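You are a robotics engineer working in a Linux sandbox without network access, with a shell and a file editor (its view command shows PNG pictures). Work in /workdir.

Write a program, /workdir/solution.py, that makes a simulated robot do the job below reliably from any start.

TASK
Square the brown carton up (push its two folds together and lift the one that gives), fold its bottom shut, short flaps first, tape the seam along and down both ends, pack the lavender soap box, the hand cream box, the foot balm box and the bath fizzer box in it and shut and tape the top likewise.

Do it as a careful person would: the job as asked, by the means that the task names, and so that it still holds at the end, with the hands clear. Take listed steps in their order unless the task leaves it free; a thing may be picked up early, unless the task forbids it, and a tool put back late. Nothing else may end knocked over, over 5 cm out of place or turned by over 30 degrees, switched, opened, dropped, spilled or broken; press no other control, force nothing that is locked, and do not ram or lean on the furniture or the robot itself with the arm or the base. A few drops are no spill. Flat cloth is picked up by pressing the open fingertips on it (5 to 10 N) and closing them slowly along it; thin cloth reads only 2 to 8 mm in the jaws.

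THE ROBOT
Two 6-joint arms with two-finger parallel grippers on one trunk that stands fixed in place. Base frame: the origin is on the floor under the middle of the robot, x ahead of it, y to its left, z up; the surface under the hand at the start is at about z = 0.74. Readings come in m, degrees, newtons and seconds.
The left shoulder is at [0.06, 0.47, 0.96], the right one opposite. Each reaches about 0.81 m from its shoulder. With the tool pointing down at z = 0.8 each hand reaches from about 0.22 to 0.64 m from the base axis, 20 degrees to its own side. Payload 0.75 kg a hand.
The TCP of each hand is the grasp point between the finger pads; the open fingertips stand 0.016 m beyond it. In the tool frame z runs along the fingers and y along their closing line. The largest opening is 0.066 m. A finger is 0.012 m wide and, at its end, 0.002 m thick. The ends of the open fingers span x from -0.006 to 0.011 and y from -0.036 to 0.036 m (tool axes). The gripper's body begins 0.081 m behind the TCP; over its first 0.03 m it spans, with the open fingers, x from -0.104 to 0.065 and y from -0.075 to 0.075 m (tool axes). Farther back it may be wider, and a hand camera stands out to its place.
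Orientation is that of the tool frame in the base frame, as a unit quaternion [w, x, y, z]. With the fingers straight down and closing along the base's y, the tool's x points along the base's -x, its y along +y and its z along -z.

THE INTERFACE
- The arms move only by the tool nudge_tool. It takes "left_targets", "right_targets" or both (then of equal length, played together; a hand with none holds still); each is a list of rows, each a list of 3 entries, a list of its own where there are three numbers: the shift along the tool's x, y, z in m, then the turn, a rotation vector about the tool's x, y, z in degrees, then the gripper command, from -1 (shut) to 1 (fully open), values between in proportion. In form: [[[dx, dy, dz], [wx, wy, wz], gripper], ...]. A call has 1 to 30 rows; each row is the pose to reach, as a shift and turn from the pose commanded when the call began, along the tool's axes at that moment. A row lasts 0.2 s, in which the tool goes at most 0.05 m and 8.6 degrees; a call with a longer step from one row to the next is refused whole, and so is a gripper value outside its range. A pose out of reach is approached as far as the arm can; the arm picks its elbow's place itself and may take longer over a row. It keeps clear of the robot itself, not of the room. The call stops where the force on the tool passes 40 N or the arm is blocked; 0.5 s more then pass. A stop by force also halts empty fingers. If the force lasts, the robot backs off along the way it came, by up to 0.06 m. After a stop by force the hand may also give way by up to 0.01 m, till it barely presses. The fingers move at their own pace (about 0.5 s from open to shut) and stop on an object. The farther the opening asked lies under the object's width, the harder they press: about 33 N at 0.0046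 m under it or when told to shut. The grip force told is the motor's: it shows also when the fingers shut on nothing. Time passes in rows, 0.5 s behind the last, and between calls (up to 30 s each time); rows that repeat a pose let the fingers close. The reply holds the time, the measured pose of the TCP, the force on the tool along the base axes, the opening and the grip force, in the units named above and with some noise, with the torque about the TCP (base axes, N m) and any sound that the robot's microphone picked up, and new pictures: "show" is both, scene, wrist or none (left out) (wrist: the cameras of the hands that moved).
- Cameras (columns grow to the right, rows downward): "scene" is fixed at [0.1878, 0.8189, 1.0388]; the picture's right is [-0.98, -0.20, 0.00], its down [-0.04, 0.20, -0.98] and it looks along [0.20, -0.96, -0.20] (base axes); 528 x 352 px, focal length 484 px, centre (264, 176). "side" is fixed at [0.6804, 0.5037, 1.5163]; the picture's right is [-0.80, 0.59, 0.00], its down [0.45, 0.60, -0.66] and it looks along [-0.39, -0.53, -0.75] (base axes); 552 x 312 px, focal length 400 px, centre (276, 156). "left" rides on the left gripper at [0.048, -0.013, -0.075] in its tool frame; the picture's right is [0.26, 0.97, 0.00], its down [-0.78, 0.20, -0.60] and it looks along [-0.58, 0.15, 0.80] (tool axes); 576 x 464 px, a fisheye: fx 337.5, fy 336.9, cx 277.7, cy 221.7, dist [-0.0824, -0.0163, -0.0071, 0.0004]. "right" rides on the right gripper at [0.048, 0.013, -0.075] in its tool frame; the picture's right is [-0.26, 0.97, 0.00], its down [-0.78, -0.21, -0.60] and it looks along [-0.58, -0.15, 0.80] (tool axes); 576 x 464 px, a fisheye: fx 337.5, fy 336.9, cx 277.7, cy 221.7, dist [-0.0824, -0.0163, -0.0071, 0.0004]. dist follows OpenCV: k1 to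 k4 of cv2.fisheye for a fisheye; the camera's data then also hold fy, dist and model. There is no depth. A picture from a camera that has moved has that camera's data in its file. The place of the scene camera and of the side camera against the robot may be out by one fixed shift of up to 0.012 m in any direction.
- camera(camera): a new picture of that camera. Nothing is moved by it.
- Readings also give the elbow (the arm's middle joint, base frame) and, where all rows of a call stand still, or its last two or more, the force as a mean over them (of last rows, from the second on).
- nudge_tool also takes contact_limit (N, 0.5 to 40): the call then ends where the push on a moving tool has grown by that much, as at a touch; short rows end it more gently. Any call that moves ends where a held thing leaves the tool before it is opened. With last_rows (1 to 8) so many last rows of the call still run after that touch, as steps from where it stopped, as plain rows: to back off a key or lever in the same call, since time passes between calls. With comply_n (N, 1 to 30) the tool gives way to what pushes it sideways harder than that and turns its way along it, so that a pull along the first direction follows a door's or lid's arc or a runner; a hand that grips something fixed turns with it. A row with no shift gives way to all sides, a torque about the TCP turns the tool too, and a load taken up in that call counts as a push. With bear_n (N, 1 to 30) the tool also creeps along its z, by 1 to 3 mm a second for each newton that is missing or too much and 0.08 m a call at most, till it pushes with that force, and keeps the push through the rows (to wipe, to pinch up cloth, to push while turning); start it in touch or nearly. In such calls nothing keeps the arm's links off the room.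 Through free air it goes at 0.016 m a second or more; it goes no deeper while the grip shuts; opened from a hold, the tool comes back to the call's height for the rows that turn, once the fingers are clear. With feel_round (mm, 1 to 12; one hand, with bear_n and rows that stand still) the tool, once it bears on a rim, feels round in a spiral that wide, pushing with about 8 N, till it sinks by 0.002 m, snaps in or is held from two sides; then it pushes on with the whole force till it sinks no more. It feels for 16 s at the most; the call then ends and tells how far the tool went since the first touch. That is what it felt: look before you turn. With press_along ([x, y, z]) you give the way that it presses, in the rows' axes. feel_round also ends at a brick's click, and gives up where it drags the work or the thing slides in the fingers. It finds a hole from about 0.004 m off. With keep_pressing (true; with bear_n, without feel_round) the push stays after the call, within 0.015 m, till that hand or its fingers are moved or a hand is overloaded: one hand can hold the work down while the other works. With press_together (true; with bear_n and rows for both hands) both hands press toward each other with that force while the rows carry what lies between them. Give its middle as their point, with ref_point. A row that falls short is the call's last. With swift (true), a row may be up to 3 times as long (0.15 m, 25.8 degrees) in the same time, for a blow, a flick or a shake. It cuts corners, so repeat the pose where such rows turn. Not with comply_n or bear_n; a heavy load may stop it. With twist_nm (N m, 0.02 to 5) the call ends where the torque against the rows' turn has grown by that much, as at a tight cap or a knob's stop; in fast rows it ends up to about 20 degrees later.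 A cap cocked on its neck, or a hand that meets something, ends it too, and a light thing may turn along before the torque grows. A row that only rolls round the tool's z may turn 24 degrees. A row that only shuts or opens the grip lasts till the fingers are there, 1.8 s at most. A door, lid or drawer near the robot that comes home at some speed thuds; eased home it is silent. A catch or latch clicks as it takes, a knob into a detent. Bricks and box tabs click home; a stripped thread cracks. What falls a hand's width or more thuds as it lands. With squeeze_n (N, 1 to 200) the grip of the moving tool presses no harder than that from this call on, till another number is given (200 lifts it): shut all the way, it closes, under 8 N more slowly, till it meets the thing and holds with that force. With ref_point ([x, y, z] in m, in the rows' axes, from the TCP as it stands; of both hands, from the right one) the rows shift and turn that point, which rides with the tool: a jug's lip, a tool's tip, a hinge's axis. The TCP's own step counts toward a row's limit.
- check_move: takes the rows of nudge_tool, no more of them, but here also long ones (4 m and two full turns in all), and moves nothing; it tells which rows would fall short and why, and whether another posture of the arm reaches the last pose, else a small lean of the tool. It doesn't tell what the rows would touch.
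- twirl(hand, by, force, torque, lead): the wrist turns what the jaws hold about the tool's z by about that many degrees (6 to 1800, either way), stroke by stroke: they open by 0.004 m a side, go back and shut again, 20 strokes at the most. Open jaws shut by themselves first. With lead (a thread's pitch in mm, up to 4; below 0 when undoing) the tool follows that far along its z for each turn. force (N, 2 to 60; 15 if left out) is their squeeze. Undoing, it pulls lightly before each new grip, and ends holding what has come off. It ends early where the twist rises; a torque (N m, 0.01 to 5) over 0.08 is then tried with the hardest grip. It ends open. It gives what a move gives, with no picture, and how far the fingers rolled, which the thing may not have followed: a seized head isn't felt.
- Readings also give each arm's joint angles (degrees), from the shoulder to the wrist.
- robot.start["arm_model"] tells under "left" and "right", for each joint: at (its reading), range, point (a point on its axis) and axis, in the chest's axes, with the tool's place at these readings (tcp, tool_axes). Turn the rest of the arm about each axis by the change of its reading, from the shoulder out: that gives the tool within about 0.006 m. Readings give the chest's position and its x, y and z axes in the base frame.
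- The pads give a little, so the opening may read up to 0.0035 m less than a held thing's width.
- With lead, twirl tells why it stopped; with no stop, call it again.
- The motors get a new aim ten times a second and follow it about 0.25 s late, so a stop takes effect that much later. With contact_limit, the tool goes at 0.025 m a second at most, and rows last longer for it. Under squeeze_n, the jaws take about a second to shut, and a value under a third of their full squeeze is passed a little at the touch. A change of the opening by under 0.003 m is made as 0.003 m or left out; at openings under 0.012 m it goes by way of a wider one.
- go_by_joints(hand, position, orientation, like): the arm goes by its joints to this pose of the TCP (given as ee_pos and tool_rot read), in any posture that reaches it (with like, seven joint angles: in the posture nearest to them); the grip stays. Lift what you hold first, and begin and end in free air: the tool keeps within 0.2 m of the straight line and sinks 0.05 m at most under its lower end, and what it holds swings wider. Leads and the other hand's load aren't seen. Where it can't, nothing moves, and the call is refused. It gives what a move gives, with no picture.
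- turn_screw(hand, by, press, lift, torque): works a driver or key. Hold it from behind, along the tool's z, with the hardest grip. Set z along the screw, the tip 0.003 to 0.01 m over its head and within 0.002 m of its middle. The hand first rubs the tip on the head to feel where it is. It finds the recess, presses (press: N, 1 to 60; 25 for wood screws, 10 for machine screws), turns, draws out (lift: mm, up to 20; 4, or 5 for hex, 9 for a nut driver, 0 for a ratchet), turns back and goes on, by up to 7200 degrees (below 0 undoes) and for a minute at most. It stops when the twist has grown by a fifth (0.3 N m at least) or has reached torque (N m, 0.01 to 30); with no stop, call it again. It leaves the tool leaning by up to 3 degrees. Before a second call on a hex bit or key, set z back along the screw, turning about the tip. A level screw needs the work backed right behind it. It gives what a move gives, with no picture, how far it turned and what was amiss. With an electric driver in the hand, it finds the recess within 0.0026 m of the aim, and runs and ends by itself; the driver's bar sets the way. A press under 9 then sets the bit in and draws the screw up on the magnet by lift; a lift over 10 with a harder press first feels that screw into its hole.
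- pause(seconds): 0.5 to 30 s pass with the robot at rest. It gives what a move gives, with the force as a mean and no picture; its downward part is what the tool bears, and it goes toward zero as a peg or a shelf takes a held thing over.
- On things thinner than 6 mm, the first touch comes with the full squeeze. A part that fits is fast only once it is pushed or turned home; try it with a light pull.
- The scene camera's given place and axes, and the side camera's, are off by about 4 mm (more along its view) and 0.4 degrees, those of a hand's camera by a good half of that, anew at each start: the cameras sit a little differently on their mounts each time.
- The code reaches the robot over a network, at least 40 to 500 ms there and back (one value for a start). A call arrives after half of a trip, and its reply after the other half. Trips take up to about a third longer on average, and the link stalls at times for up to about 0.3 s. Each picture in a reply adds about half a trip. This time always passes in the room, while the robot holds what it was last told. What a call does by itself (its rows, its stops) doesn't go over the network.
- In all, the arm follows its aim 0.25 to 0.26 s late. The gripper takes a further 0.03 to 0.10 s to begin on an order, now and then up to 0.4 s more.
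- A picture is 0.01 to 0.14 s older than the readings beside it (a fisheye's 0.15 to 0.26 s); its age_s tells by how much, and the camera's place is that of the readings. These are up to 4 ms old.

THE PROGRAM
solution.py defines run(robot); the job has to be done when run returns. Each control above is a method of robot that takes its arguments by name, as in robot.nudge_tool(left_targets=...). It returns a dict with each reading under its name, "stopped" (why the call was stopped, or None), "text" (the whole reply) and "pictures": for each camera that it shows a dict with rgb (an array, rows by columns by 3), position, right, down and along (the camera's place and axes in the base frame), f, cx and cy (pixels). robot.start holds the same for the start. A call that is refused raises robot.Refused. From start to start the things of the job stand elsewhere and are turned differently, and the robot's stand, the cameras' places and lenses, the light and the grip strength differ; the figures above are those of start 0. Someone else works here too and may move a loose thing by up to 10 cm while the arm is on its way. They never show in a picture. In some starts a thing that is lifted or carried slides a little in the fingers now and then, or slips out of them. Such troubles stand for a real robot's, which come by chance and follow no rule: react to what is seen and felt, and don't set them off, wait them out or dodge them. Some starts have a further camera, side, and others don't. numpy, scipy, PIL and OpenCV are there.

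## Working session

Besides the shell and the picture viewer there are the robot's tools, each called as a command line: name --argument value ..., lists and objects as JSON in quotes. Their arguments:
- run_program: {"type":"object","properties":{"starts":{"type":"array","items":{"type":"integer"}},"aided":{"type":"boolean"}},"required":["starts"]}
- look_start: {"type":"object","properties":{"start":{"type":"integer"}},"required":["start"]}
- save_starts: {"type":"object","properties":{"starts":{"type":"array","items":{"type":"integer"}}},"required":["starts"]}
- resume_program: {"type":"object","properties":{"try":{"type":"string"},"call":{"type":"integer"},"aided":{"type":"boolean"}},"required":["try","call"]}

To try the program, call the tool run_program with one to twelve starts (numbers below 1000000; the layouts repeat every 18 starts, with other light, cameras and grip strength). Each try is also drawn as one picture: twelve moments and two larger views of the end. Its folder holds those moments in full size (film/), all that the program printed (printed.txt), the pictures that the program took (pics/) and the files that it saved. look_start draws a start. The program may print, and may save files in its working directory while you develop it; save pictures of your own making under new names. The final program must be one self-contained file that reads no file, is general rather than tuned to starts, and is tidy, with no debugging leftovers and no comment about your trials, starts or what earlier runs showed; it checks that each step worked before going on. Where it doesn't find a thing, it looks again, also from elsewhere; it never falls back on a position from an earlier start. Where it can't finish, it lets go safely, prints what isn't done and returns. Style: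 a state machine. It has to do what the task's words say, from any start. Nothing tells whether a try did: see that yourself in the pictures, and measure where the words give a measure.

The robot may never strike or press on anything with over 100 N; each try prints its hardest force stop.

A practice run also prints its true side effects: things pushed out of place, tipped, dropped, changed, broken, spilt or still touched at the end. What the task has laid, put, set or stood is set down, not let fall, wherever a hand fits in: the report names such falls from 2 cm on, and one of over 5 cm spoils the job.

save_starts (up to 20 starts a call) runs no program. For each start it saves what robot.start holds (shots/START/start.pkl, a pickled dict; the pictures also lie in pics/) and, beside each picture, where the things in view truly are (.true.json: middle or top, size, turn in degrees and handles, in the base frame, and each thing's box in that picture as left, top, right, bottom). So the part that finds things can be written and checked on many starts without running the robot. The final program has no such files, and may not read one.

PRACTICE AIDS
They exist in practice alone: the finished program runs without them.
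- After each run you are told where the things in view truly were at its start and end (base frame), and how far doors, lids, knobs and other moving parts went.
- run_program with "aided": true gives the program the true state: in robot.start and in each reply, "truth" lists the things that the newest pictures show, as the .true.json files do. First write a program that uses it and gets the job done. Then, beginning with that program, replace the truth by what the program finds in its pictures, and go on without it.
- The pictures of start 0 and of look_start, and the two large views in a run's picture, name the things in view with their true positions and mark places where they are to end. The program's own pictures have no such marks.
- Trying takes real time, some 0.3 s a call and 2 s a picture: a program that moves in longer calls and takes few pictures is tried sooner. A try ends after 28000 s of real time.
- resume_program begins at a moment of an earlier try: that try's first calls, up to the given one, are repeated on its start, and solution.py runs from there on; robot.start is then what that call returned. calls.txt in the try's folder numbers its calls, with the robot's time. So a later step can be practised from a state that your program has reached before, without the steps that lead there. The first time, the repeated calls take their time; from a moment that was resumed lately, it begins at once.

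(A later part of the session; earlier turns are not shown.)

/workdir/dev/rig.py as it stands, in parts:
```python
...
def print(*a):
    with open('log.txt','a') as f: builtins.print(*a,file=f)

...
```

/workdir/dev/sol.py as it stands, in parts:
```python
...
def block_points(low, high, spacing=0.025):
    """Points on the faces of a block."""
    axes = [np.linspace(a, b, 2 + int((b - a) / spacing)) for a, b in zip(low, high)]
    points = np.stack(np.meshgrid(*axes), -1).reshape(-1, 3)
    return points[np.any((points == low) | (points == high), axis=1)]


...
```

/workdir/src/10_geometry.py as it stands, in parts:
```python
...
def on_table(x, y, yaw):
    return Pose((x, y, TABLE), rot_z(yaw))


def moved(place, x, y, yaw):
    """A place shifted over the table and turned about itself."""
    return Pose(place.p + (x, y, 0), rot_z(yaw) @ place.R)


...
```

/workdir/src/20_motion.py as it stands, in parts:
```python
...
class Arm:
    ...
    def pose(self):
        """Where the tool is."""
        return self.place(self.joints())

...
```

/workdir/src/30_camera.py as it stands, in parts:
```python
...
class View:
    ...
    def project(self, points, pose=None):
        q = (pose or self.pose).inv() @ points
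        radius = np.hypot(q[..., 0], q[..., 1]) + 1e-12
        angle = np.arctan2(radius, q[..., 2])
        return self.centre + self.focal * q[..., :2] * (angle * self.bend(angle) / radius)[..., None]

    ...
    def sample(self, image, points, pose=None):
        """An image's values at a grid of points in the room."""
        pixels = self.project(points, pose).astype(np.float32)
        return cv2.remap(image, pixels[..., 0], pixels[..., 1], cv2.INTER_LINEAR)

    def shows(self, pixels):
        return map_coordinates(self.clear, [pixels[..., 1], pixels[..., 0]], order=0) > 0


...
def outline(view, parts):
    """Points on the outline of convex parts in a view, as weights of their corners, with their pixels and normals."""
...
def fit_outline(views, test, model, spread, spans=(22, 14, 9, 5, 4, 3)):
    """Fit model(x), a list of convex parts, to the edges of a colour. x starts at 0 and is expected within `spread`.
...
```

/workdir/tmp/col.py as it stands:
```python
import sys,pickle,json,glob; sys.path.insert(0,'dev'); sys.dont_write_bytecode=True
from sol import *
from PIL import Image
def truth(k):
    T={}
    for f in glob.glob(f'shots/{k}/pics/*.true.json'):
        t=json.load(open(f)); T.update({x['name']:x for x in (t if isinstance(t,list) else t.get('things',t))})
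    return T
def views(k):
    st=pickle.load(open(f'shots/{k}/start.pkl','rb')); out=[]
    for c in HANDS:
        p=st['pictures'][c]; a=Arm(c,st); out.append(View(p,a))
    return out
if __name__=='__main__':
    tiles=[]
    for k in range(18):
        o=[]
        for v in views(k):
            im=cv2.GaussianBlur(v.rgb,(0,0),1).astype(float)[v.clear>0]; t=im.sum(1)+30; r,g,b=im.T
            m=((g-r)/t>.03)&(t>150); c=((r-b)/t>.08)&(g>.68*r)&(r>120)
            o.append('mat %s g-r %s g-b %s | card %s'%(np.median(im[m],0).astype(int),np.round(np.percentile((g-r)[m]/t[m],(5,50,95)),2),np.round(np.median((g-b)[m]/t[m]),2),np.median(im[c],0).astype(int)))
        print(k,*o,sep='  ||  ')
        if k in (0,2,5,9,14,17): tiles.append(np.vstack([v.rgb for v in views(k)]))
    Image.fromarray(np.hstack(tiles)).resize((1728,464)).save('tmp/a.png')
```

run_program --starts '[0,2,5,6,8,1]' --aided true

```text
start 0: the program ran to its end; ended at 184 s after 93 calls; force stops 0; side effects: none; picture: runs/053_start0/film.png
truly, at the start (base frame, m): brown carton middle [0.369, -0.094, 0.742], turned -1.0 degrees; lavender soap box middle [0.457, 0.183, 0.759], turned 146.0 degrees; brown carton inside top [0.368, -0.139, 0.813], turned -1.0 degrees; hand cream box middle [0.405, 0.116, 0.761], turned 146.0 degrees; foot balm box middle [0.345, 0.263, 0.758], turned 146.0 degrees; bath fizzer box middle [0.291, 0.197, 0.769], turned 146.0 degrees; brown carton left bottom flap middle [0.337, -0.176, 0.748], turned to 0.0 degrees (shut 90.0, open 0.0); brown carton front bottom flap middle [0.367, -0.18, 0.742], turned to 0.0 degrees (shut 90.0, open 0.0); brown carton left wall middle [0.338, -0.093, 0.748], turned to 2.0 degrees (shut 90.0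, open 0.0); brown carton back bottom flap middle [0.507, -0.182, 0.751], turned to 0.0 degrees (shut 90.0, open 0.0); brown carton back wall middle [0.508, -0.096, 0.751], turned to 178.0 degrees (shut 90.0, open 0.0); brown carton left top flap middle [0.34, -0.011, 0.748], turned to 0.0 degrees (shut 90.0, open 0.0); brown carton front top flap middle [0.37, -0.008, 0.742], turned to 0.0 degrees (shut 90.0, open 0.0); brown carton back top flap middle [0.51, -0.01, 0.751], turned to 0.0 degrees (shut 90.0, open 0.0); grey gift tray middle [0.378, 0.187, 0.746], turned 146.0 degrees; brown carton right top flap middle [0.54, -0.014, 0.744], turned to -0.0 degrees (shut 90.0, open 0.0)
truly, at the end (base frame, m): brown carton middle [0.369, -0.094, 0.742], turned -1.0 degrees; lavender soap box middle [0.457, 0.183, 0.759], turned 146.0 degrees; brown carton inside top [0.368, -0.139, 0.813], turned -1.0 degrees; hand cream box middle [0.405, 0.116, 0.761], turned 146.0 degrees; foot balm box middle [0.345, 0.263, 0.758], turned 146.0 degrees; bath fizzer box middle [0.291, 0.197, 0.769], turned 146.0 degrees; tape gun middle [0.423, -0.544, 0.769], turned -11.0 degrees; grey gift tray middle [0.378, 0.187, 0.746], turned 146.0 degrees; brown carton left bottom flap middle [0.337, -0.176, 0.748], turned to 0.0 degrees (shut 90.0, open 0.0); brown carton front bottom flap middle [0.367, -0.18, 0.742], turned to 0.0 degrees (shut 90.0, open 0.0)
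truly, parts that move: brown carton left bottom flap turns from 90 (shut) to 0 (open) degrees: 0 at the start, 0 to 0 on the way, 0 at the end; brown carton front bottom flap turns from 90 (shut) to 0 (open) degrees: 0 at the start, 0 to 0 on the way, 0 at the end; brown carton left wall turns from 90 (shut) to 0 (open) degrees: 2 at the start, 2 to 2 on the way, 2 at the end; brown carton back bottom flap turns from 90 (shut) to 0 (open) degrees: 0 at the start, 0 to 0 on the way, 0 at the end; brown carton back wall turns from 90 (shut) to 0 (open) degrees: 178 at the start, 178 to 178 on the way, 178 at the end; brown carton left top flap turns from 90 (shut) to 0 (open) degrees: 0 at the start, 0 to 0 on the way, 0 at the end; brown carton front top flap turns from 90 (shut) to 0 (open) degrees: 0 at the start, 0 to 0 on the way, 0 at the end; brown carton back top flap turns from 90 (shut) to 0 (open) degrees: 0 at the start, 0 to 0 on the way, 0 at the end

start 2: the program ran to its end; ended at 156 s after 82 calls; force stops 0; side effects: none; picture: runs/053_start2/film.png
truly, at the start (base frame, m): brown carton middle [0.293, -0.215, 0.742], turned -79.0 degrees; lavender soap box middle [0.372, 0.223, 0.759], turned -113.0 degrees; brown carton inside top [0.249, -0.224, 0.813], turned -79.0 degrees; hand cream box middle [0.448, 0.184, 0.761], turned -113.0 degrees; foot balm box middle [0.314, 0.097, 0.758], turned -113.0 degrees; bath fizzer box middle [0.389, 0.057, 0.769], turned -113.0 degrees; grey gift tray middle [0.382, 0.145, 0.746], turned -113.0 degrees; brown carton back top flap middle [0.404, -0.336, 0.751], turned to 0.0 degrees (shut 90.0, open 0.0); brown carton right top flap middle [0.406, -0.366, 0.744], turned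 to -0.0 degrees (shut 90.0, open 0.0); brown carton back wall middle [0.32, -0.353, 0.751], turned to 178.0 degrees (shut 90.0, open 0.0); brown carton right wall middle [0.326, -0.382, 0.744], turned to 2.0 degrees (shut 90.0, open 0.0); carton leaflet middle [0.677, -0.307, 0.873], turned -89.0 degrees; tape gun middle [0.38, -0.595, 0.769], turned 16.0 degrees; brown carton left top flap middle [0.368, -0.17, 0.748], turned to 0.0 degrees (shut 90.0, open 0.0); brown carton right bottom flap middle [0.245, -0.398, 0.744], turned to -0.0 degrees (shut 90.0, open 0.0); brown carton back bottom flap middle [0.235, -0.369, 0.751], turned to 0.0 degrees (shut 90.0, open 0.0)
truly, at the end (base frame, m): brown carton middle [0.293, -0.215, 0.742], turned -79.0 degrees; lavender soap box middle [0.372, 0.223, 0.759], turned -113.0 degrees; brown carton inside top [0.249, -0.224, 0.813], turned -79.0 degrees; hand cream box middle [0.448, 0.184, 0.761], turned -113.0 degrees; foot balm box middle [0.314, 0.097, 0.758], turned -113.0 degrees; bath fizzer box middle [0.389, 0.057, 0.769], turned -113.0 degrees; brown carton right wall middle [0.326, -0.382, 0.744], turned to 2.0 degrees (shut 90.0, open 0.0); brown carton right bottom flap middle [0.245, -0.398, 0.744], turned to -0.0 degrees (shut 90.0, open 0.0); brown carton back wall middle [0.32, -0.353, 0.751], turned to 178.0 degrees (shut 90.0, open 0.0); brown carton back bottom flap middle [0.235, -0.369, 0.751], turned to 0.0 degrees (shut 90.0, open 0.0); tape gun middle [0.38, -0.595, 0.769], turned 16.0 degrees; brown carton right top flap middle [0.406, -0.366, 0.744], turned to -0.0 degrees (shut 90.0, open 0.0); brown carton back top flap middle [0.404, -0.336, 0.751], turned to 0.0 degrees (shut 90.0, open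 0.0); brown carton front bottom flap middle [0.208, -0.232, 0.742], turned to 0.0 degrees (shut 90.0, open 0.0); brown carton left wall middle [0.287, -0.186, 0.748], turned to 2.0 degrees (shut 90.0, open 0.0); brown carton left bottom flap middle [0.206, -0.202, 0.748], turned to 0.0 degrees (shut 90.0, open 0.0)
truly, parts that move: brown carton back top flap turns from 90 (shut) to 0 (open) degrees: 0 at the start, 0 to 0 on the way, 0 at the end; brown carton right top flap turns from 90 (shut) to 0 (open) degrees: -0 at the start, -0 to -0 on the way, -0 at the end; brown carton back wall turns from 90 (shut) to 0 (open) degrees: 178 at the start, 178 to 178 on the way, 178 at the end; brown carton right wall turns from 90 (shut) to 0 (open) degrees: 2 at the start, 2 to 2 on the way, 2 at the end; brown carton left top flap turns from 90 (shut) to 0 (open) degrees: 0 at the start, 0 to 0 on the way, 0 at the end; brown carton right bottom flap turns from 90 (shut) to 0 (open) degrees: -0 at the start, -0 to -0 on the way, -0 at the end; brown carton back bottom flap turns from 90 (shut) to 0 (open) degrees: 0 at the start, 0 to 0 on the way, 0 at the end; brown carton left wall turns from 90 (shut) to 0 (open) degrees: 2 at the start, 2 to 2 on the way, 2 at the end

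start 5: the program ran to its end; ended at 162 s after 84 calls; force stops 0; side effects: none; picture: runs/053_start5/film.png
truly, at the start (base frame, m): brown carton middle [0.452, -0.243, 0.742], turned -113.0 degrees; lavender soap box middle [0.405, 0.017, 0.759], turned 37.0 degrees; brown carton inside top [0.411, -0.225, 0.813], turned -113.0 degrees; hand cream box middle [0.359, 0.089, 0.761], turned 37.0 degrees; foot balm box middle [0.518, 0.096, 0.758], turned 37.0 degrees; bath fizzer box middle [0.474, 0.169, 0.769], turned 37.0 degrees; brown carton back bottom flap middle [0.318, -0.338, 0.751], turned to 0.0 degrees (shut 90.0, open 0.0); brown carton front bottom flap middle [0.373, -0.209, 0.742], turned to 0.0 degrees (shut 90.0, open 0.0); brown carton left bottom flap middle [0.388, -0.183, 0.748], turned to 0.0 degrees (shut 90.0, open 0.0); brown carton back wall middle [0.398, -0.371, 0.751], turned to 178.0 degrees (shut 90.0, open 0.0); brown carton right bottom flap middle [0.31, -0.367, 0.744], turned to -0.0 degrees (shut 90.0, open 0.0); brown carton left wall middle [0.464, -0.215, 0.748], turned to 2.0 degrees (shut 90.0, open 0.0); brown carton right wall middle [0.386, -0.399, 0.744], turned to 2.0 degrees (shut 90.0, open 0.0); brown carton back top flap middle [0.477, -0.405, 0.751], turned to 0.0 degrees (shut 90.0, open 0.0); grey gift tray middle [0.435, 0.09, 0.746], turned 37.0 degrees; brown carton front top flap middle [0.532, -0.276, 0.742], turned to 0.0 degrees (shut 90.0, open 0.0)
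truly, at the end (base frame, m): brown carton middle [0.452, -0.243, 0.742], turned -113.0 degrees; lavender soap box middle [0.405, 0.017, 0.759], turned 37.0 degrees; brown carton inside top [0.411, -0.225, 0.813], turned -113.0 degrees; hand cream box middle [0.359, 0.089, 0.761], turned 37.0 degrees; foot balm box middle [0.518, 0.096, 0.758], turned 37.0 degrees; bath fizzer box middle [0.474, 0.169, 0.769], turned 37.0 degrees; brown carton right bottom flap middle [0.31, -0.367, 0.744], turned to -0.0 degrees (shut 90.0, open 0.0); brown carton back bottom flap middle [0.318, -0.338, 0.751], turned to 0.0 degrees (shut 90.0, open 0.0); brown carton right wall middle [0.386, -0.399, 0.744], turned to 2.0 degrees (shut 90.0, open 0.0); brown carton back wall middle [0.398, -0.371, 0.751], turned to 178.0 degrees (shut 90.0, open 0.0); brown carton right top flap middle [0.462, -0.431, 0.744], turned to -0.0 degrees (shut 90.0, open 0.0); brown carton back top flap middle [0.477, -0.405, 0.751], turned to 0.0 degrees (shut 90.0, open 0.0); tape gun middle [0.498, -0.55, 0.769], turned 22.0 degrees; brown carton front bottom flap middle [0.373, -0.209, 0.742], turned to 0.0 degrees (shut 90.0, open 0.0); brown carton left bottom flap middle [0.388, -0.183, 0.748], turned to 0.0 degrees (shut 90.0, open 0.0); brown carton left wall middle [0.464, -0.215, 0.748], turned to 2.0 degrees (shut 90.0, open 0.0)
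truly, parts that move: brown carton back bottom flap turns from 90 (shut) to 0 (open) degrees: 0 at the start, 0 to 0 on the way, 0 at the end; brown carton front bottom flap turns from 90 (shut) to 0 (open) degrees: 0 at the start, 0 to 0 on the way, 0 at the end; brown carton left bottom flap turns from 90 (shut) to 0 (open) degrees: 0 at the start, 0 to 0 on the way, 0 at the end; brown carton back wall turns from 90 (shut) to 0 (open) degrees: 178 at the start, 178 to 178 on the way, 178 at the end; brown carton right bottom flap turns from 90 (shut) to 0 (open) degrees: -0 at the start, -0 to -0 on the way, -0 at the end; brown carton left wall turns from 90 (shut) to 0 (open) degrees: 2 at the start, 2 to 2 on the way, 2 at the end; brown carton right wall turns from 90 (shut) to 0 (open) degrees: 2 at the start, 2 to 2 on the way, 2 at the end; brown carton back top flap turns from 90 (shut) to 0 (open) degrees: 0 at the start, 0 to 0 on the way, 0 at the end

start 6: the program ran to its end; ended at 212 s after 106 calls; force stops 0; side effects: none; picture: runs/053_start6/film.png
truly, at the start (base frame, m): brown carton middle [0.36, -0.14, 0.742], turned -118.0 degrees; lavender soap box middle [0.466, 0.273, 0.759], turned 172.0 degrees; brown carton inside top [0.321, -0.119, 0.813], turned -118.0 degrees; hand cream box middle [0.449, 0.189, 0.761], turned 172.0 degrees; foot balm box middle [0.33, 0.296, 0.758], turned 172.0 degrees; bath fizzer box middle [0.311, 0.213, 0.769], turned 172.0 degrees; grey gift tray middle [0.393, 0.242, 0.746], turned 172.0 degrees; brown carton left bottom flap middle [0.302, -0.075, 0.748], turned to 0.0 degrees (shut 90.0, open 0.0); brown carton front bottom flap middle [0.284, -0.099, 0.742], turned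 to 0.0 degrees (shut 90.0, open 0.0); brown carton left wall middle [0.374, -0.114, 0.748], turned to 2.0 degrees (shut 90.0, open 0.0); brown carton back bottom flap middle [0.217, -0.222, 0.751], turned to 0.0 degrees (shut 90.0, open 0.0); brown carton back wall middle [0.293, -0.263, 0.751], turned to 178.0 degrees (shut 90.0, open 0.0); brown carton right bottom flap middle [0.206, -0.251, 0.744], turned to -0.0 degrees (shut 90.0, open 0.0); brown carton left top flap middle [0.447, -0.153, 0.748], turned to 0.0 degrees (shut 90.0, open 0.0); brown carton front top flap middle [0.436, -0.182, 0.742], turned to 0.0 degrees (shut 90.0, open 0.0); brown carton right wall middle [0.279, -0.29, 0.744], turned to 2.0 degrees (shut 90.0, open 0.0)
truly, at the end (base frame, m): brown carton middle [0.36, -0.14, 0.742], turned -118.0 degrees; lavender soap box middle [0.466, 0.273, 0.759], turned 172.0 degrees; brown carton inside top [0.321, -0.119, 0.813], turned -118.0 degrees; hand cream box middle [0.449, 0.189, 0.761], turned 172.0 degrees; foot balm box middle [0.33, 0.296, 0.758], turned 172.0 degrees; bath fizzer box middle [0.311, 0.213, 0.769], turned 172.0 degrees; brown carton right top flap middle [0.351, -0.329, 0.744], turned to -0.0 degrees (shut 90.0, open 0.0); brown carton back top flap middle [0.369, -0.305, 0.751], turned to 0.0 degrees (shut 90.0, open 0.0); brown carton right wall middle [0.279, -0.29, 0.744], turned to 2.0 degrees (shut 90.0, open 0.0); brown carton back wall middle [0.293, -0.263, 0.751], turned to 178.0 degrees (shut 90.0, open 0.0); grey gift tray middle [0.393, 0.242, 0.746], turned 172.0 degrees; tape gun middle [0.528, -0.468, 0.769], turned -4.0 degrees; brown carton right bottom flap middle [0.206, -0.251, 0.744], turned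 to -0.0 degrees (shut 90.0, open 0.0); brown carton back bottom flap middle [0.217, -0.222, 0.751], turned to 0.0 degrees (shut 90.0, open 0.0); brown carton front top flap middle [0.436, -0.182, 0.742], turned to 0.0 degrees (shut 90.0, open 0.0)
truly, parts that move: brown carton left bottom flap turns from 90 (shut) to 0 (open) degrees: 0 at the start, 0 to 0 on the way, 0 at the end; brown carton front bottom flap turns from 90 (shut) to 0 (open) degrees: 0 at the start, 0 to 0 on the way, 0 at the end; brown carton left wall turns from 90 (shut) to 0 (open) degrees: 2 at the start, 2 to 2 on the way, 2 at the end; brown carton back bottom flap turns from 90 (shut) to 0 (open) degrees: 0 at the start, 0 to 0 on the way, 0 at the end; brown carton back wall turns from 90 (shut) to 0 (open) degrees: 178 at the start, 178 to 178 on the way, 178 at the end; brown carton right bottom flap turns from 90 (shut) to 0 (open) degrees: -0 at the start, -0 to -0 on the way, -0 at the end; brown carton left top flap turns from 90 (shut) to 0 (open) degrees: 0 at the start, 0 to 0 on the way, 0 at the end; brown carton front top flap turns from 90 (shut) to 0 (open) degrees: 0 at the start, 0 to 0 on the way, 0 at the end

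start 8: the program ran to its end; ended at 212 s after 96 calls; force stops 0; side effects: none; picture: runs/053_start8/film.png
truly, at the start (base frame, m): lavender soap box middle [0.605, 0.171, 0.759], turned 156.0 degrees; brown carton inside top [0.463, -0.235, 0.813], turned -73.0 degrees; hand cream box middle [0.565, 0.095, 0.761], turned 156.0 degrees; foot balm box middle [0.48, 0.231, 0.758], turned 156.0 degrees; bath fizzer box middle [0.439, 0.156, 0.769], turned 156.0 degrees; brown carton left bottom flap middle [0.418, -0.218, 0.748], turned to 0.0 degrees (shut 90.0, open 0.0); brown carton front bottom flap middle [0.423, -0.248, 0.742], turned to 0.0 degrees (shut 90.0, open 0.0); brown carton left wall middle [0.497, -0.194, 0.748], turned to 2.0 degrees (shut 90.0, open 0.0); brown carton back bottom flap middle [0.464, -0.381, 0.751], turned to 0.0 degrees (shut 90.0, open 0.0); brown carton left top flap middle [0.576, -0.169, 0.748], turned to 0.0 degrees (shut 90.0, open 0.0); brown carton right bottom flap middle [0.477, -0.409, 0.744], turned to -0.0 degrees (shut 90.0, open 0.0); brown carton back wall middle [0.547, -0.356, 0.751], turned to 178.0 degrees (shut 90.0, open 0.0); brown carton front top flap middle [0.589, -0.197, 0.742], turned to 0.0 degrees (shut 90.0, open 0.0); brown carton right wall middle [0.556, -0.385, 0.744], turned to 2.0 degrees (shut 90.0, open 0.0); brown carton back top flap middle [0.63, -0.331, 0.751], turned to 0.0 degrees (shut 90.0, open 0.0); grey gift tray middle [0.526, 0.161, 0.746], turned 156.0 degrees
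truly, at the end (base frame, m): brown carton middle [0.506, -0.222, 0.742], turned -73.0 degrees; lavender soap box middle [0.605, 0.171, 0.759], turned 156.0 degrees; brown carton inside top [0.463, -0.235, 0.813], turned -73.0 degrees; hand cream box middle [0.565, 0.095, 0.761], turned 156.0 degrees; foot balm box middle [0.48, 0.231, 0.758], turned 156.0 degrees; bath fizzer box middle [0.439, 0.156, 0.769], turned 156.0 degrees; brown carton back bottom flap middle [0.464, -0.381, 0.751], turned to 0.0 degrees (shut 90.0, open 0.0); brown carton right bottom flap middle [0.477, -0.409, 0.744], turned to -0.0 degrees (shut 90.0, open 0.0); brown carton front bottom flap middle [0.423, -0.248, 0.742], turned to 0.0 degrees (shut 90.0, open 0.0); brown carton left bottom flap middle [0.418, -0.218, 0.748], turned to 0.0 degrees (shut 90.0, open 0.0); brown carton back wall middle [0.547, -0.356, 0.751], turned to 178.0 degrees (shut 90.0, open 0.0); brown carton right wall middle [0.556, -0.385, 0.744], turned to 2.0 degrees (shut 90.0, open 0.0); tape gun middle [0.543, -0.584, 0.769], turned 12.0 degrees; brown carton left wall middle [0.497, -0.194, 0.748], turned to 2.0 degrees (shut 90.0, open 0.0)
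truly, parts that move: brown carton left bottom flap turns from 90 (shut) to 0 (open) degrees: 0 at the start, 0 to 0 on the way, 0 at the end; brown carton front bottom flap turns from 90 (shut) to 0 (open) degrees: 0 at the start, 0 to 0 on the way, 0 at the end; brown carton left wall turns from 90 (shut) to 0 (open) degrees: 2 at the start, 2 to 2 on the way, 2 at the end; brown carton back bottom flap turns from 90 (shut) to 0 (open) degrees: 0 at the start, 0 to 0 on the way, 0 at the end; brown carton left top flap turns from 90 (shut) to 0 (open) degrees: 0 at the start, 0 to 0 on the way, 0 at the end; brown carton right bottom flap turns from 90 (shut) to 0 (open) degrees: -0 at the start, -0 to -0 on the way, -0 at the end; brown carton back wall turns from 90 (shut) to 0 (open) degrees: 178 at the start, 178 to 178 on the way, 178 at the end; brown carton front top flap turns from 90 (shut) to 0 (open) degrees: 0 at the start, 0 to 0 on the way, 0 at the end

start 1: the program ran to its end; ended at 182 s after 87 calls; force stops 0; side effects: none; picture: runs/053_start1/film.png
truly, at the start (base frame, m): brown carton middle [0.446, -0.038, 0.742], turned -105.0 degrees; lavender soap box middle [0.355, 0.338, 0.759], turned -62.0 degrees; brown carton inside top [0.403, -0.027, 0.813], turned -105.0 degrees; hand cream box middle [0.432, 0.373, 0.761], turned -62.0 degrees; foot balm box middle [0.416, 0.214, 0.758], turned -62.0 degrees; bath fizzer box middle [0.494, 0.247, 0.769], turned -62.0 degrees; brown carton left bottom flap middle [0.374, 0.012, 0.748], turned to 0.0 degrees (shut 90.0, open 0.0); brown carton front bottom flap middle [0.362, -0.016, 0.742], turned to 0.0 degrees (shut 90.0, open 0.0); brown carton left wall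 middle [0.454, -0.009, 0.748], turned to 2.0 degrees (shut 90.0, open 0.0); brown carton back bottom flap middle [0.327, -0.152, 0.751], turned to 0.0 degrees (shut 90.0, open 0.0); brown carton back wall middle [0.41, -0.174, 0.751], turned to 178.0 degrees (shut 90.0, open 0.0); brown carton right bottom flap middle [0.323, -0.182, 0.744], turned to -0.0 degrees (shut 90.0, open 0.0); brown carton left top flap middle [0.533, -0.03, 0.748], turned to 0.0 degrees (shut 90.0, open 0.0); brown carton front top flap middle [0.529, -0.06, 0.742], turned to 0.0 degrees (shut 90.0, open 0.0); brown carton right wall middle [0.402, -0.203, 0.744], turned to 2.0 degrees (shut 90.0, open 0.0); brown carton back top flap middle [0.494, -0.196, 0.751], turned to 0.0 degrees (shut 90.0, open 0.0)
truly, at the end (base frame, m): brown carton middle [0.446, -0.038, 0.742], turned -105.0 degrees; lavender soap box middle [0.355, 0.338, 0.759], turned -62.0 degrees; brown carton inside top [0.403, -0.027, 0.813], turned -105.0 degrees; hand cream box middle [0.432, 0.373, 0.761], turned -62.0 degrees; foot balm box middle [0.416, 0.214, 0.758], turned -62.0 degrees; bath fizzer box middle [0.494, 0.247, 0.769], turned -62.0 degrees; tape gun middle [0.47, -0.43, 0.769], turned 0.0 degrees; grey gift tray middle [0.422, 0.297, 0.746], turned -62.0 degrees; brown carton right wall middle [0.402, -0.203, 0.744], turned to 2.0 degrees (shut 90.0, open 0.0); brown carton right bottom flap middle [0.323, -0.182, 0.744], turned to -0.0 degrees (shut 90.0, open 0.0); brown carton right top flap middle [0.482, -0.224, 0.744], turned to -0.0 degrees (shut 90.0, open 0.0); brown carton back wall middle [0.41, -0.174, 0.751], turned to 178.0 degrees (shut 90.0, open 0.0); brown carton back bottom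 flap middle [0.327, -0.152, 0.751], turned to 0.0 degrees (shut 90.0, open 0.0); brown carton back top flap middle [0.494, -0.196, 0.751], turned to 0.0 degrees (shut 90.0, open 0.0)
truly, parts that move: brown carton left bottom flap turns from 90 (shut) to 0 (open) degrees: 0 at the start, 0 to 0 on the way, 0 at the end; brown carton front bottom flap turns from 90 (shut) to 0 (open) degrees: 0 at the start, 0 to 0 on the way, 0 at the end; brown carton left wall turns from 90 (shut) to 0 (open) degrees: 2 at the start, 2 to 2 on the way, 2 at the end; brown carton back bottom flap turns from 90 (shut) to 0 (open) degrees: 0 at the start, 0 to 0 on the way, 0 at the end; brown carton back wall turns from 90 (shut) to 0 (open) degrees: 178 at the start, 178 to 178 on the way, 178 at the end; brown carton right bottom flap turns from 90 (shut) to 0 (open) degrees: -0 at the start, -0 to -0 on the way, -0 at the end; brown carton left top flap turns from 90 (shut) to 0 (open) degrees: 0 at the start, 0 to 0 on the way, 0 at the end; brown carton front top flap turns from 90 (shut) to 0 (open) degrees: 0 at the start, 0 to 0 on the way, 0 at the end
```

```bash
cd /workdir; for k in 0 2 5 6 8 1; do echo "== $k"; grep -v SNAP runs/053_start$k/log.txt | tr '\n' ' ' | tr -s ' ' | cut -c1-700; echo; done; cat > tmp/tab.py <<'E'
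from col import *
def load(run,k): return pickle.load(open(f'runs/{run}_start{k}/job.pkl','rb'))
if __name__=='__main__':
  tiles=[]; S=.003
  xs=np.arange(.9,.1,-S); ys=np.arange(.7,-.85,-S); Y,X=np.meshgrid(ys,xs); G=np.stack([X,Y,np.full_like(X,.74)],-1)
  for k in (0,2,5,6,8,1):
    j,t=load('053',k); img=np.zeros(X.shape+(3,),np.uint8); best=np.zeros(X.shape)
    for v in j.views:
        d=np.linalg.norm(G-v.pose.p,axis=-1); w=v.sample(v.clear,G)*(v.pose.p[2]-.74)/d; s=v.sample(v.rgb,G); img[w>best]=s[w>best]; best=np.maximum(best,w)
    px=lambda P:np.array([((.7-p[1])/S,(.9-p[0])/S) for p in P]).astype(np.int32)
    cv2.polylines(img,[px(j.table.outline[:,0])],True,(255,255,0)); cv2.polylines(img,[px(np.c_[j.table.far,j.table.ys])],False,(255,0,255))
    tiles.append(img)
  Image.fromarray(np.vstack([np.hstack(tiles[i:i+3]) for i in (0,3)])).save('tmp/a.png')
E
python3 tmp/tab.py
```

```text
== 0
>> survey >> 0.42565867 0.67590165 cpu 1.7 >> calibrate >> 18 [0.7 2.5 1.4 3.1 2.9 2.1 0.7 1.3 0.8 1.8 1.5 2. 4.5 2.2 1.9 2. 5.4 6.2] {'left': array([-0.054, -0.518, 0.444, 1.569, 1.166, -1.787, 0. , -0.007, -0.002, -0.004, 0.004, 0.005, 0.161, -0.039, -0.027]), 'right': array([ 0.097, -0.229, -0.018, -3.091, 0.76 , -2.154, -0.003, 0.008, -0. , -0.001, -0.003, 0.002, -0.042, 0.008, 0.007])} cpu 7.3 flat [2.925 1.089 0. ] -1.0590918248922803 tray [-2.205 -4.877 -6. ] 0.7215177459455049 

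== 2
>> survey >> 0.49806443 0.41737399 cpu 1.7 >> calibrate >> 18 [ 2.6 4.3 4.2 0.9 4.6 2.6 1.1 5.4 2.9 3. 3.3 2.2 4.8 1.9 1.1 11.1 1.2 1. ] {'left': array([ 0.063, 0.019, -0.127, -1.847, -0.938, 1.086, 0.002, 0.006, 0.002, 0. , 0.003, 0. , 0.23 , -0.017, -0.02 ]), 'right': array([ 0.052, 0.207, -0.899, -1.674, 0.111, 0.377, -0.006, 0.001, -0.002, -0.004, 0.002, 0.001, 0.201, -0.02 , -0.024])} cpu 6.4 flat [ 1.008 -3.366 0. ] -0.8135965010013564 tray [ 2.101 2.474 -6. ] 0.2734004321239354 

== 5
>> survey >> 0.6151952 0.3904913 cpu 1.7 >> calibrate >> 18 [3. 3.3 2. 4.3 2.9 2.5 4.7 3.4 3.2 3.3 1.8 1.5 2.3 6.2 1.4 4.3 1.6 5.1] {'left': array([ 0.023, -0.241, 0.402, -0.656, 1.161, -0.78 , 0.005, -0.003, -0.001, -0.005, 0.001, 0.004, -0.118, 0.099, -0.003]), 'right': array([ 0.135, 0.31 , -0.671, -4.39 , -0.179, -3.319, -0.01 , 0.007, -0.001, -0.001, -0.001, -0. , -0.152, -0.09 , -0.007])} cpu 6.4 flat [-1.64 -5.275 0. ] -1.2179633521565023 tray [-0.544 -4.487 -6. ] -0.3889547691978521 

== 6
>> survey >> 0.62304574 0.60694283 cpu 1.7 >> calibrate >> 18 [3.6 3.7 4.1 1. 2. 2.2 1.8 1.7 1.6 2.7 2.1 3.7 4.1 3.5 4.8 2.7 2.6 6.8] {'left': array([-0.065, -0.422, 0.391, 2.048, -3.456, 2.303, -0.01 , 0.004, -0.001, -0.003, 0. , 0.003, -0.162, 0.033, 0.015]), 'right': array([ 0.127, 0.45 , -0.375, -4.111, 0.31 , -4.054, -0.007, 0.009, 0.001, -0.001, 0. , 0.002, 0.138, -0.178, -0.021])} cpu 8.1 flat [-3.808 -1.618 0. ] -1.042792833065704 tray [ 4.378 10.361 -6. ] 0.776628458564744 

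== 8
>> survey >> 0.7610373 0.70275176 cpu 1.7 >> calibrate >> 18 [ 2.1 5.7 1.6 2.7 1.6 3.9 3.7 1.4 1.7 2. 1.3 4. 2. 1.7 11.5 4.1 2.3 2.4] {'left': array([ 0.07 , -0.316, 0.312, -2.088, -2.326, 3.733, 0. , 0.008, 0.001, -0.002, -0.001, 0.002, 0.005, 0.084, 0.031]), 'right': array([-0.1 , 0.387, -0.352, 3.402, -1.668, 3.596, -0. , -0.011, 0.003, -0.002, 0.003, -0.001, -0.029, -0.2 , -0.006])} cpu 7.3 flat [ 0.584 -2.983 0. ] 1.5476464230731608 tray [ 5.864 2.933 -6. ] 0.07447216577779159 

== 1
>> survey >> 0.49687105 0.38810843 cpu 1.7 >> calibrate >> 18 [2.5 0.4 2.1 1.7 5.7 1.7 3.8 1.2 0.9 3.9 3.5 1.8 4.3 8.7 2.4 1.3 6. 3. ] {'left': array([ 0.087, -0.665, 0.432, -2.58 , 2.033, -1.58 , 0.01 , -0.001, -0.001, 0.001, -0.001, 0.002, -0.184, -0.196, -0.008]), 'right': array([ 0.118, 0.077, 0.108, -4.196, -3.768, -2.68 , -0.016, 0.002, 0.001, 0.003, 0.001, -0.004, -0.228, -0.171, -0.013])} cpu 7.0 flat [ 2.553 -9.955 0. ] -0.8877625918593424 tray [-0.008 -7.463 -6. ] 0.14659921579101365 
```

View /workdir/tmp/a.png

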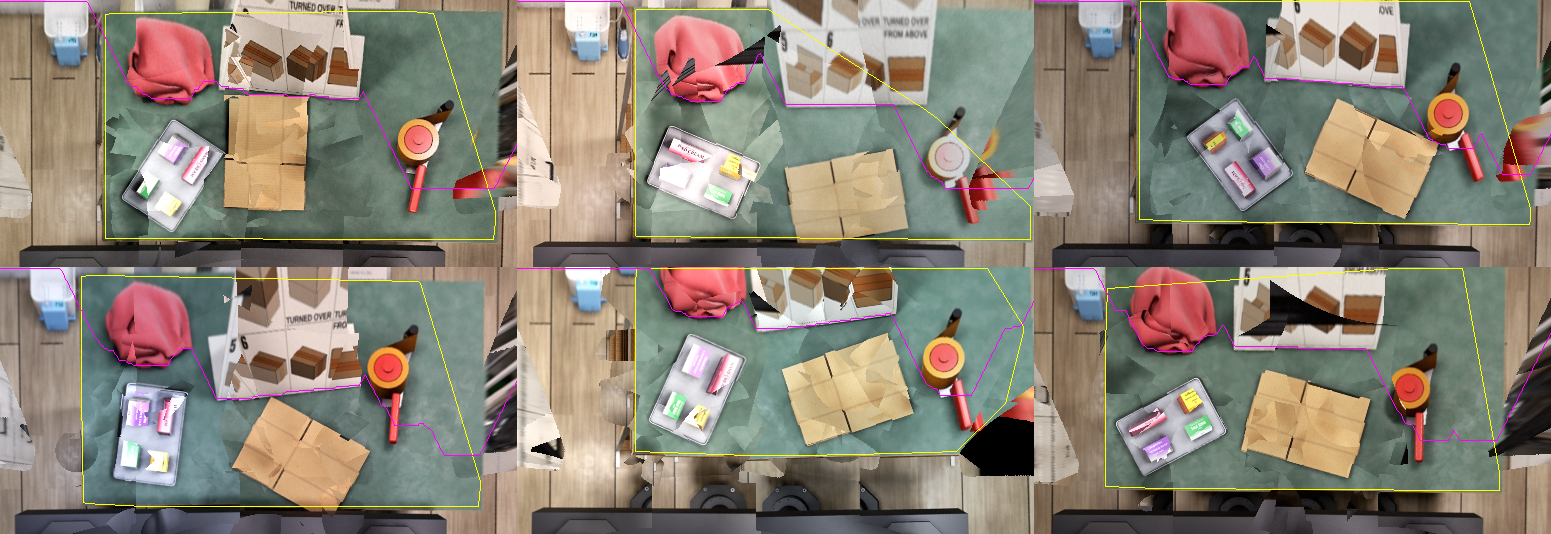

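```bash
cd /workdir; cat > tmp/q.py <<'E'
from tab import *
tiles=[]
for k in (0,2,6):
    j,t=load('053',k); g=t['tape gun']; G=on_table(*g['centre'][:2],g['yaw'])
    v=j.views[5]; tiles.append(v.rgb)
row=np.hstack(tiles); tiles=[]
for f in ('051_start1/v_gunhover.png','051_start1/v_gun0.png','052_start1/v_lgun.png'): tiles.append(np.array(Image.open('runs/'+f)))
Image.fromarray(np.vstack([row,np.hstack(tiles)])).save('tmp/a.png')
E
python3 tmp/q.py
```

```text
(no output)
```

View /workdir/tmp/a.png

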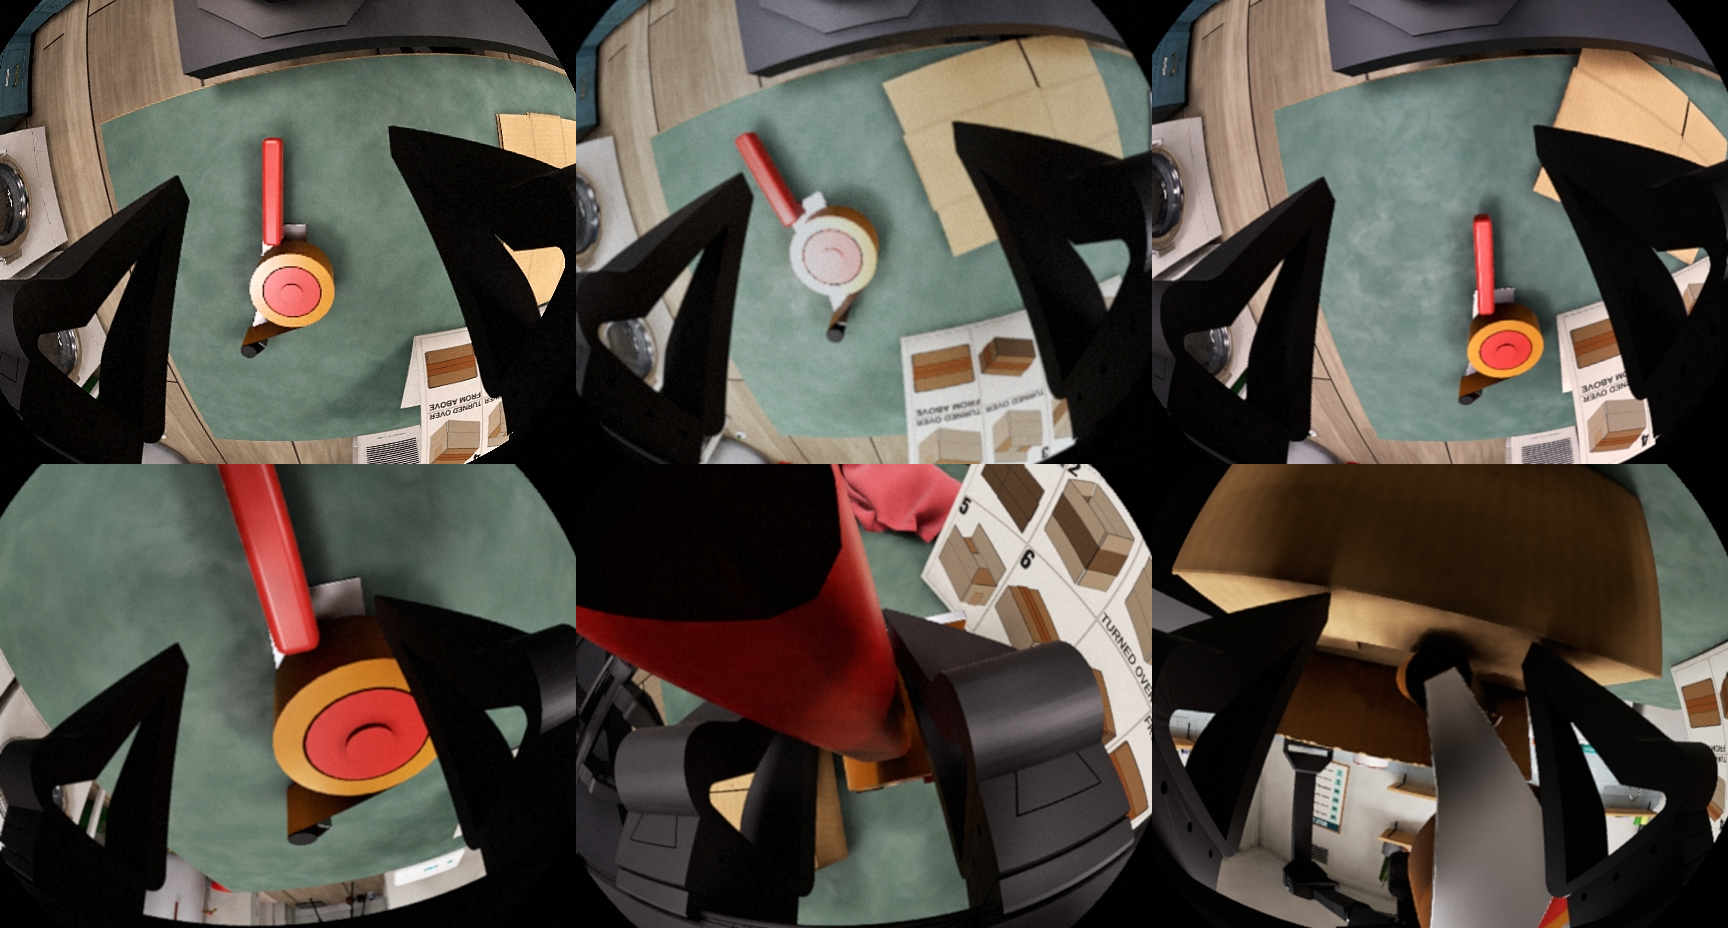

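```bash
cd /workdir; cat > tmp/q.py <<'E'
from tab import *
np.set_printoptions(precision=4,suppress=True,linewidth=170)
def cyl(x,y,r,z0,z1,n=24): return np.array([(x+r*c,y+r*s,z) for c,s in map(cos_sin,np.arange(n)*360/n) for z in (z0,z1)])
def handle(x0,x1,y,w,z0,z1,ch=.004): return np.array([(x,y+sy*(w-a),z+sz*b) for x in (x0,x1) for sy in (-1,1) for z,sz in ((z0,1),(z1,-1)) for a,b in ((0,ch),(ch,0))])
tiles=[]
for k in (0,2,5,6,8,1):
    j,t=load('053',k); g=t['tape gun']; G=on_table(*g['centre'][:2],g['yaw'])
    V=[v for v in j.views if v.hand=='right' and v.shows(v.project(G@block_points((-.15,-.05,0),(.15,.06,.05)))).mean()>.55]
    def model(x):
        P=moved(G,*x[:3]); return [P@handle(-.1535+x[3],-.033,-.018,.011+x[4],.014+x[5],.044+x[6]),P@cyl(.035,.008,.055+x[7],.005,.053+x[8]),P@cyl(.1415+x[9],-.0505+x[10],.012,.005,.053)]
    x,share,n=fit_outline(V,is_not_mat,model,vec(.02,.02,5,.005,.003,.01,.01,.003,.005,.005,.005)); print(k,len(V),x,round(share,2),n)
    v=j.views[5]; S=.0007; gx,gy=np.meshgrid(np.arange(-.17,.17,S),np.arange(.08,-.08,-S)); 
    im=v.rgb.copy(); im=cv2.resize(im,None,fx=3,fy=3,interpolation=cv2.INTER_CUBIC)
    for p in outline(v,model(x))[1]: cv2.circle(im,tuple(int(a) for a in p*3+1),1,(0,255,255),-1)
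    c=(v.project(G.p)*3).astype(int); tiles.append(cv2.getRectSubPix(im,(400,800),(float(c[0]),float(c[1]))))
Image.fromarray(np.hstack(tiles[:4])).save('tmp/a.png')
E
python3 tmp/q.py
```

```text
0 2 [-0.0036 -0.0001 -0.7791 -0.0012  0.0022 -0.007   0.0033  0.0016  0.0011 -0.0042 -0.0027] 0.74 242
2 4 [-0.0039 -0.0009 -0.7423  0.0011  0.0018 -0.0017  0.0067  0.0008  0.0061 -0.0007 -0.0012] 0.73 446
5 5 [-0.0071 -0.0019 -1.4133 -0.0011  0.0027 -0.0019  0.0039  0.0008  0.0061  0.0029 -0.0086] 0.64 396
6 4 [-0.0048 -0.0007  0.375  -0.0028  0.0033 -0.0045  0.0037  0.003   0.0028 -0.0004 -0.0051] 0.69 356
8 4 [ 0.0095  0.0035  1.1316 -0.0021  0.0022 -0.0004  0.0075  0.0007  0.0051 -0.0013  0.0007] 0.78 434
1 3 [-0.0021 -0.0083 -0.2819  0.0017  0.0033 -0.0045  0.0044  0.0026  0.0024 -0.0064 -0.0048] 0.76 290
```

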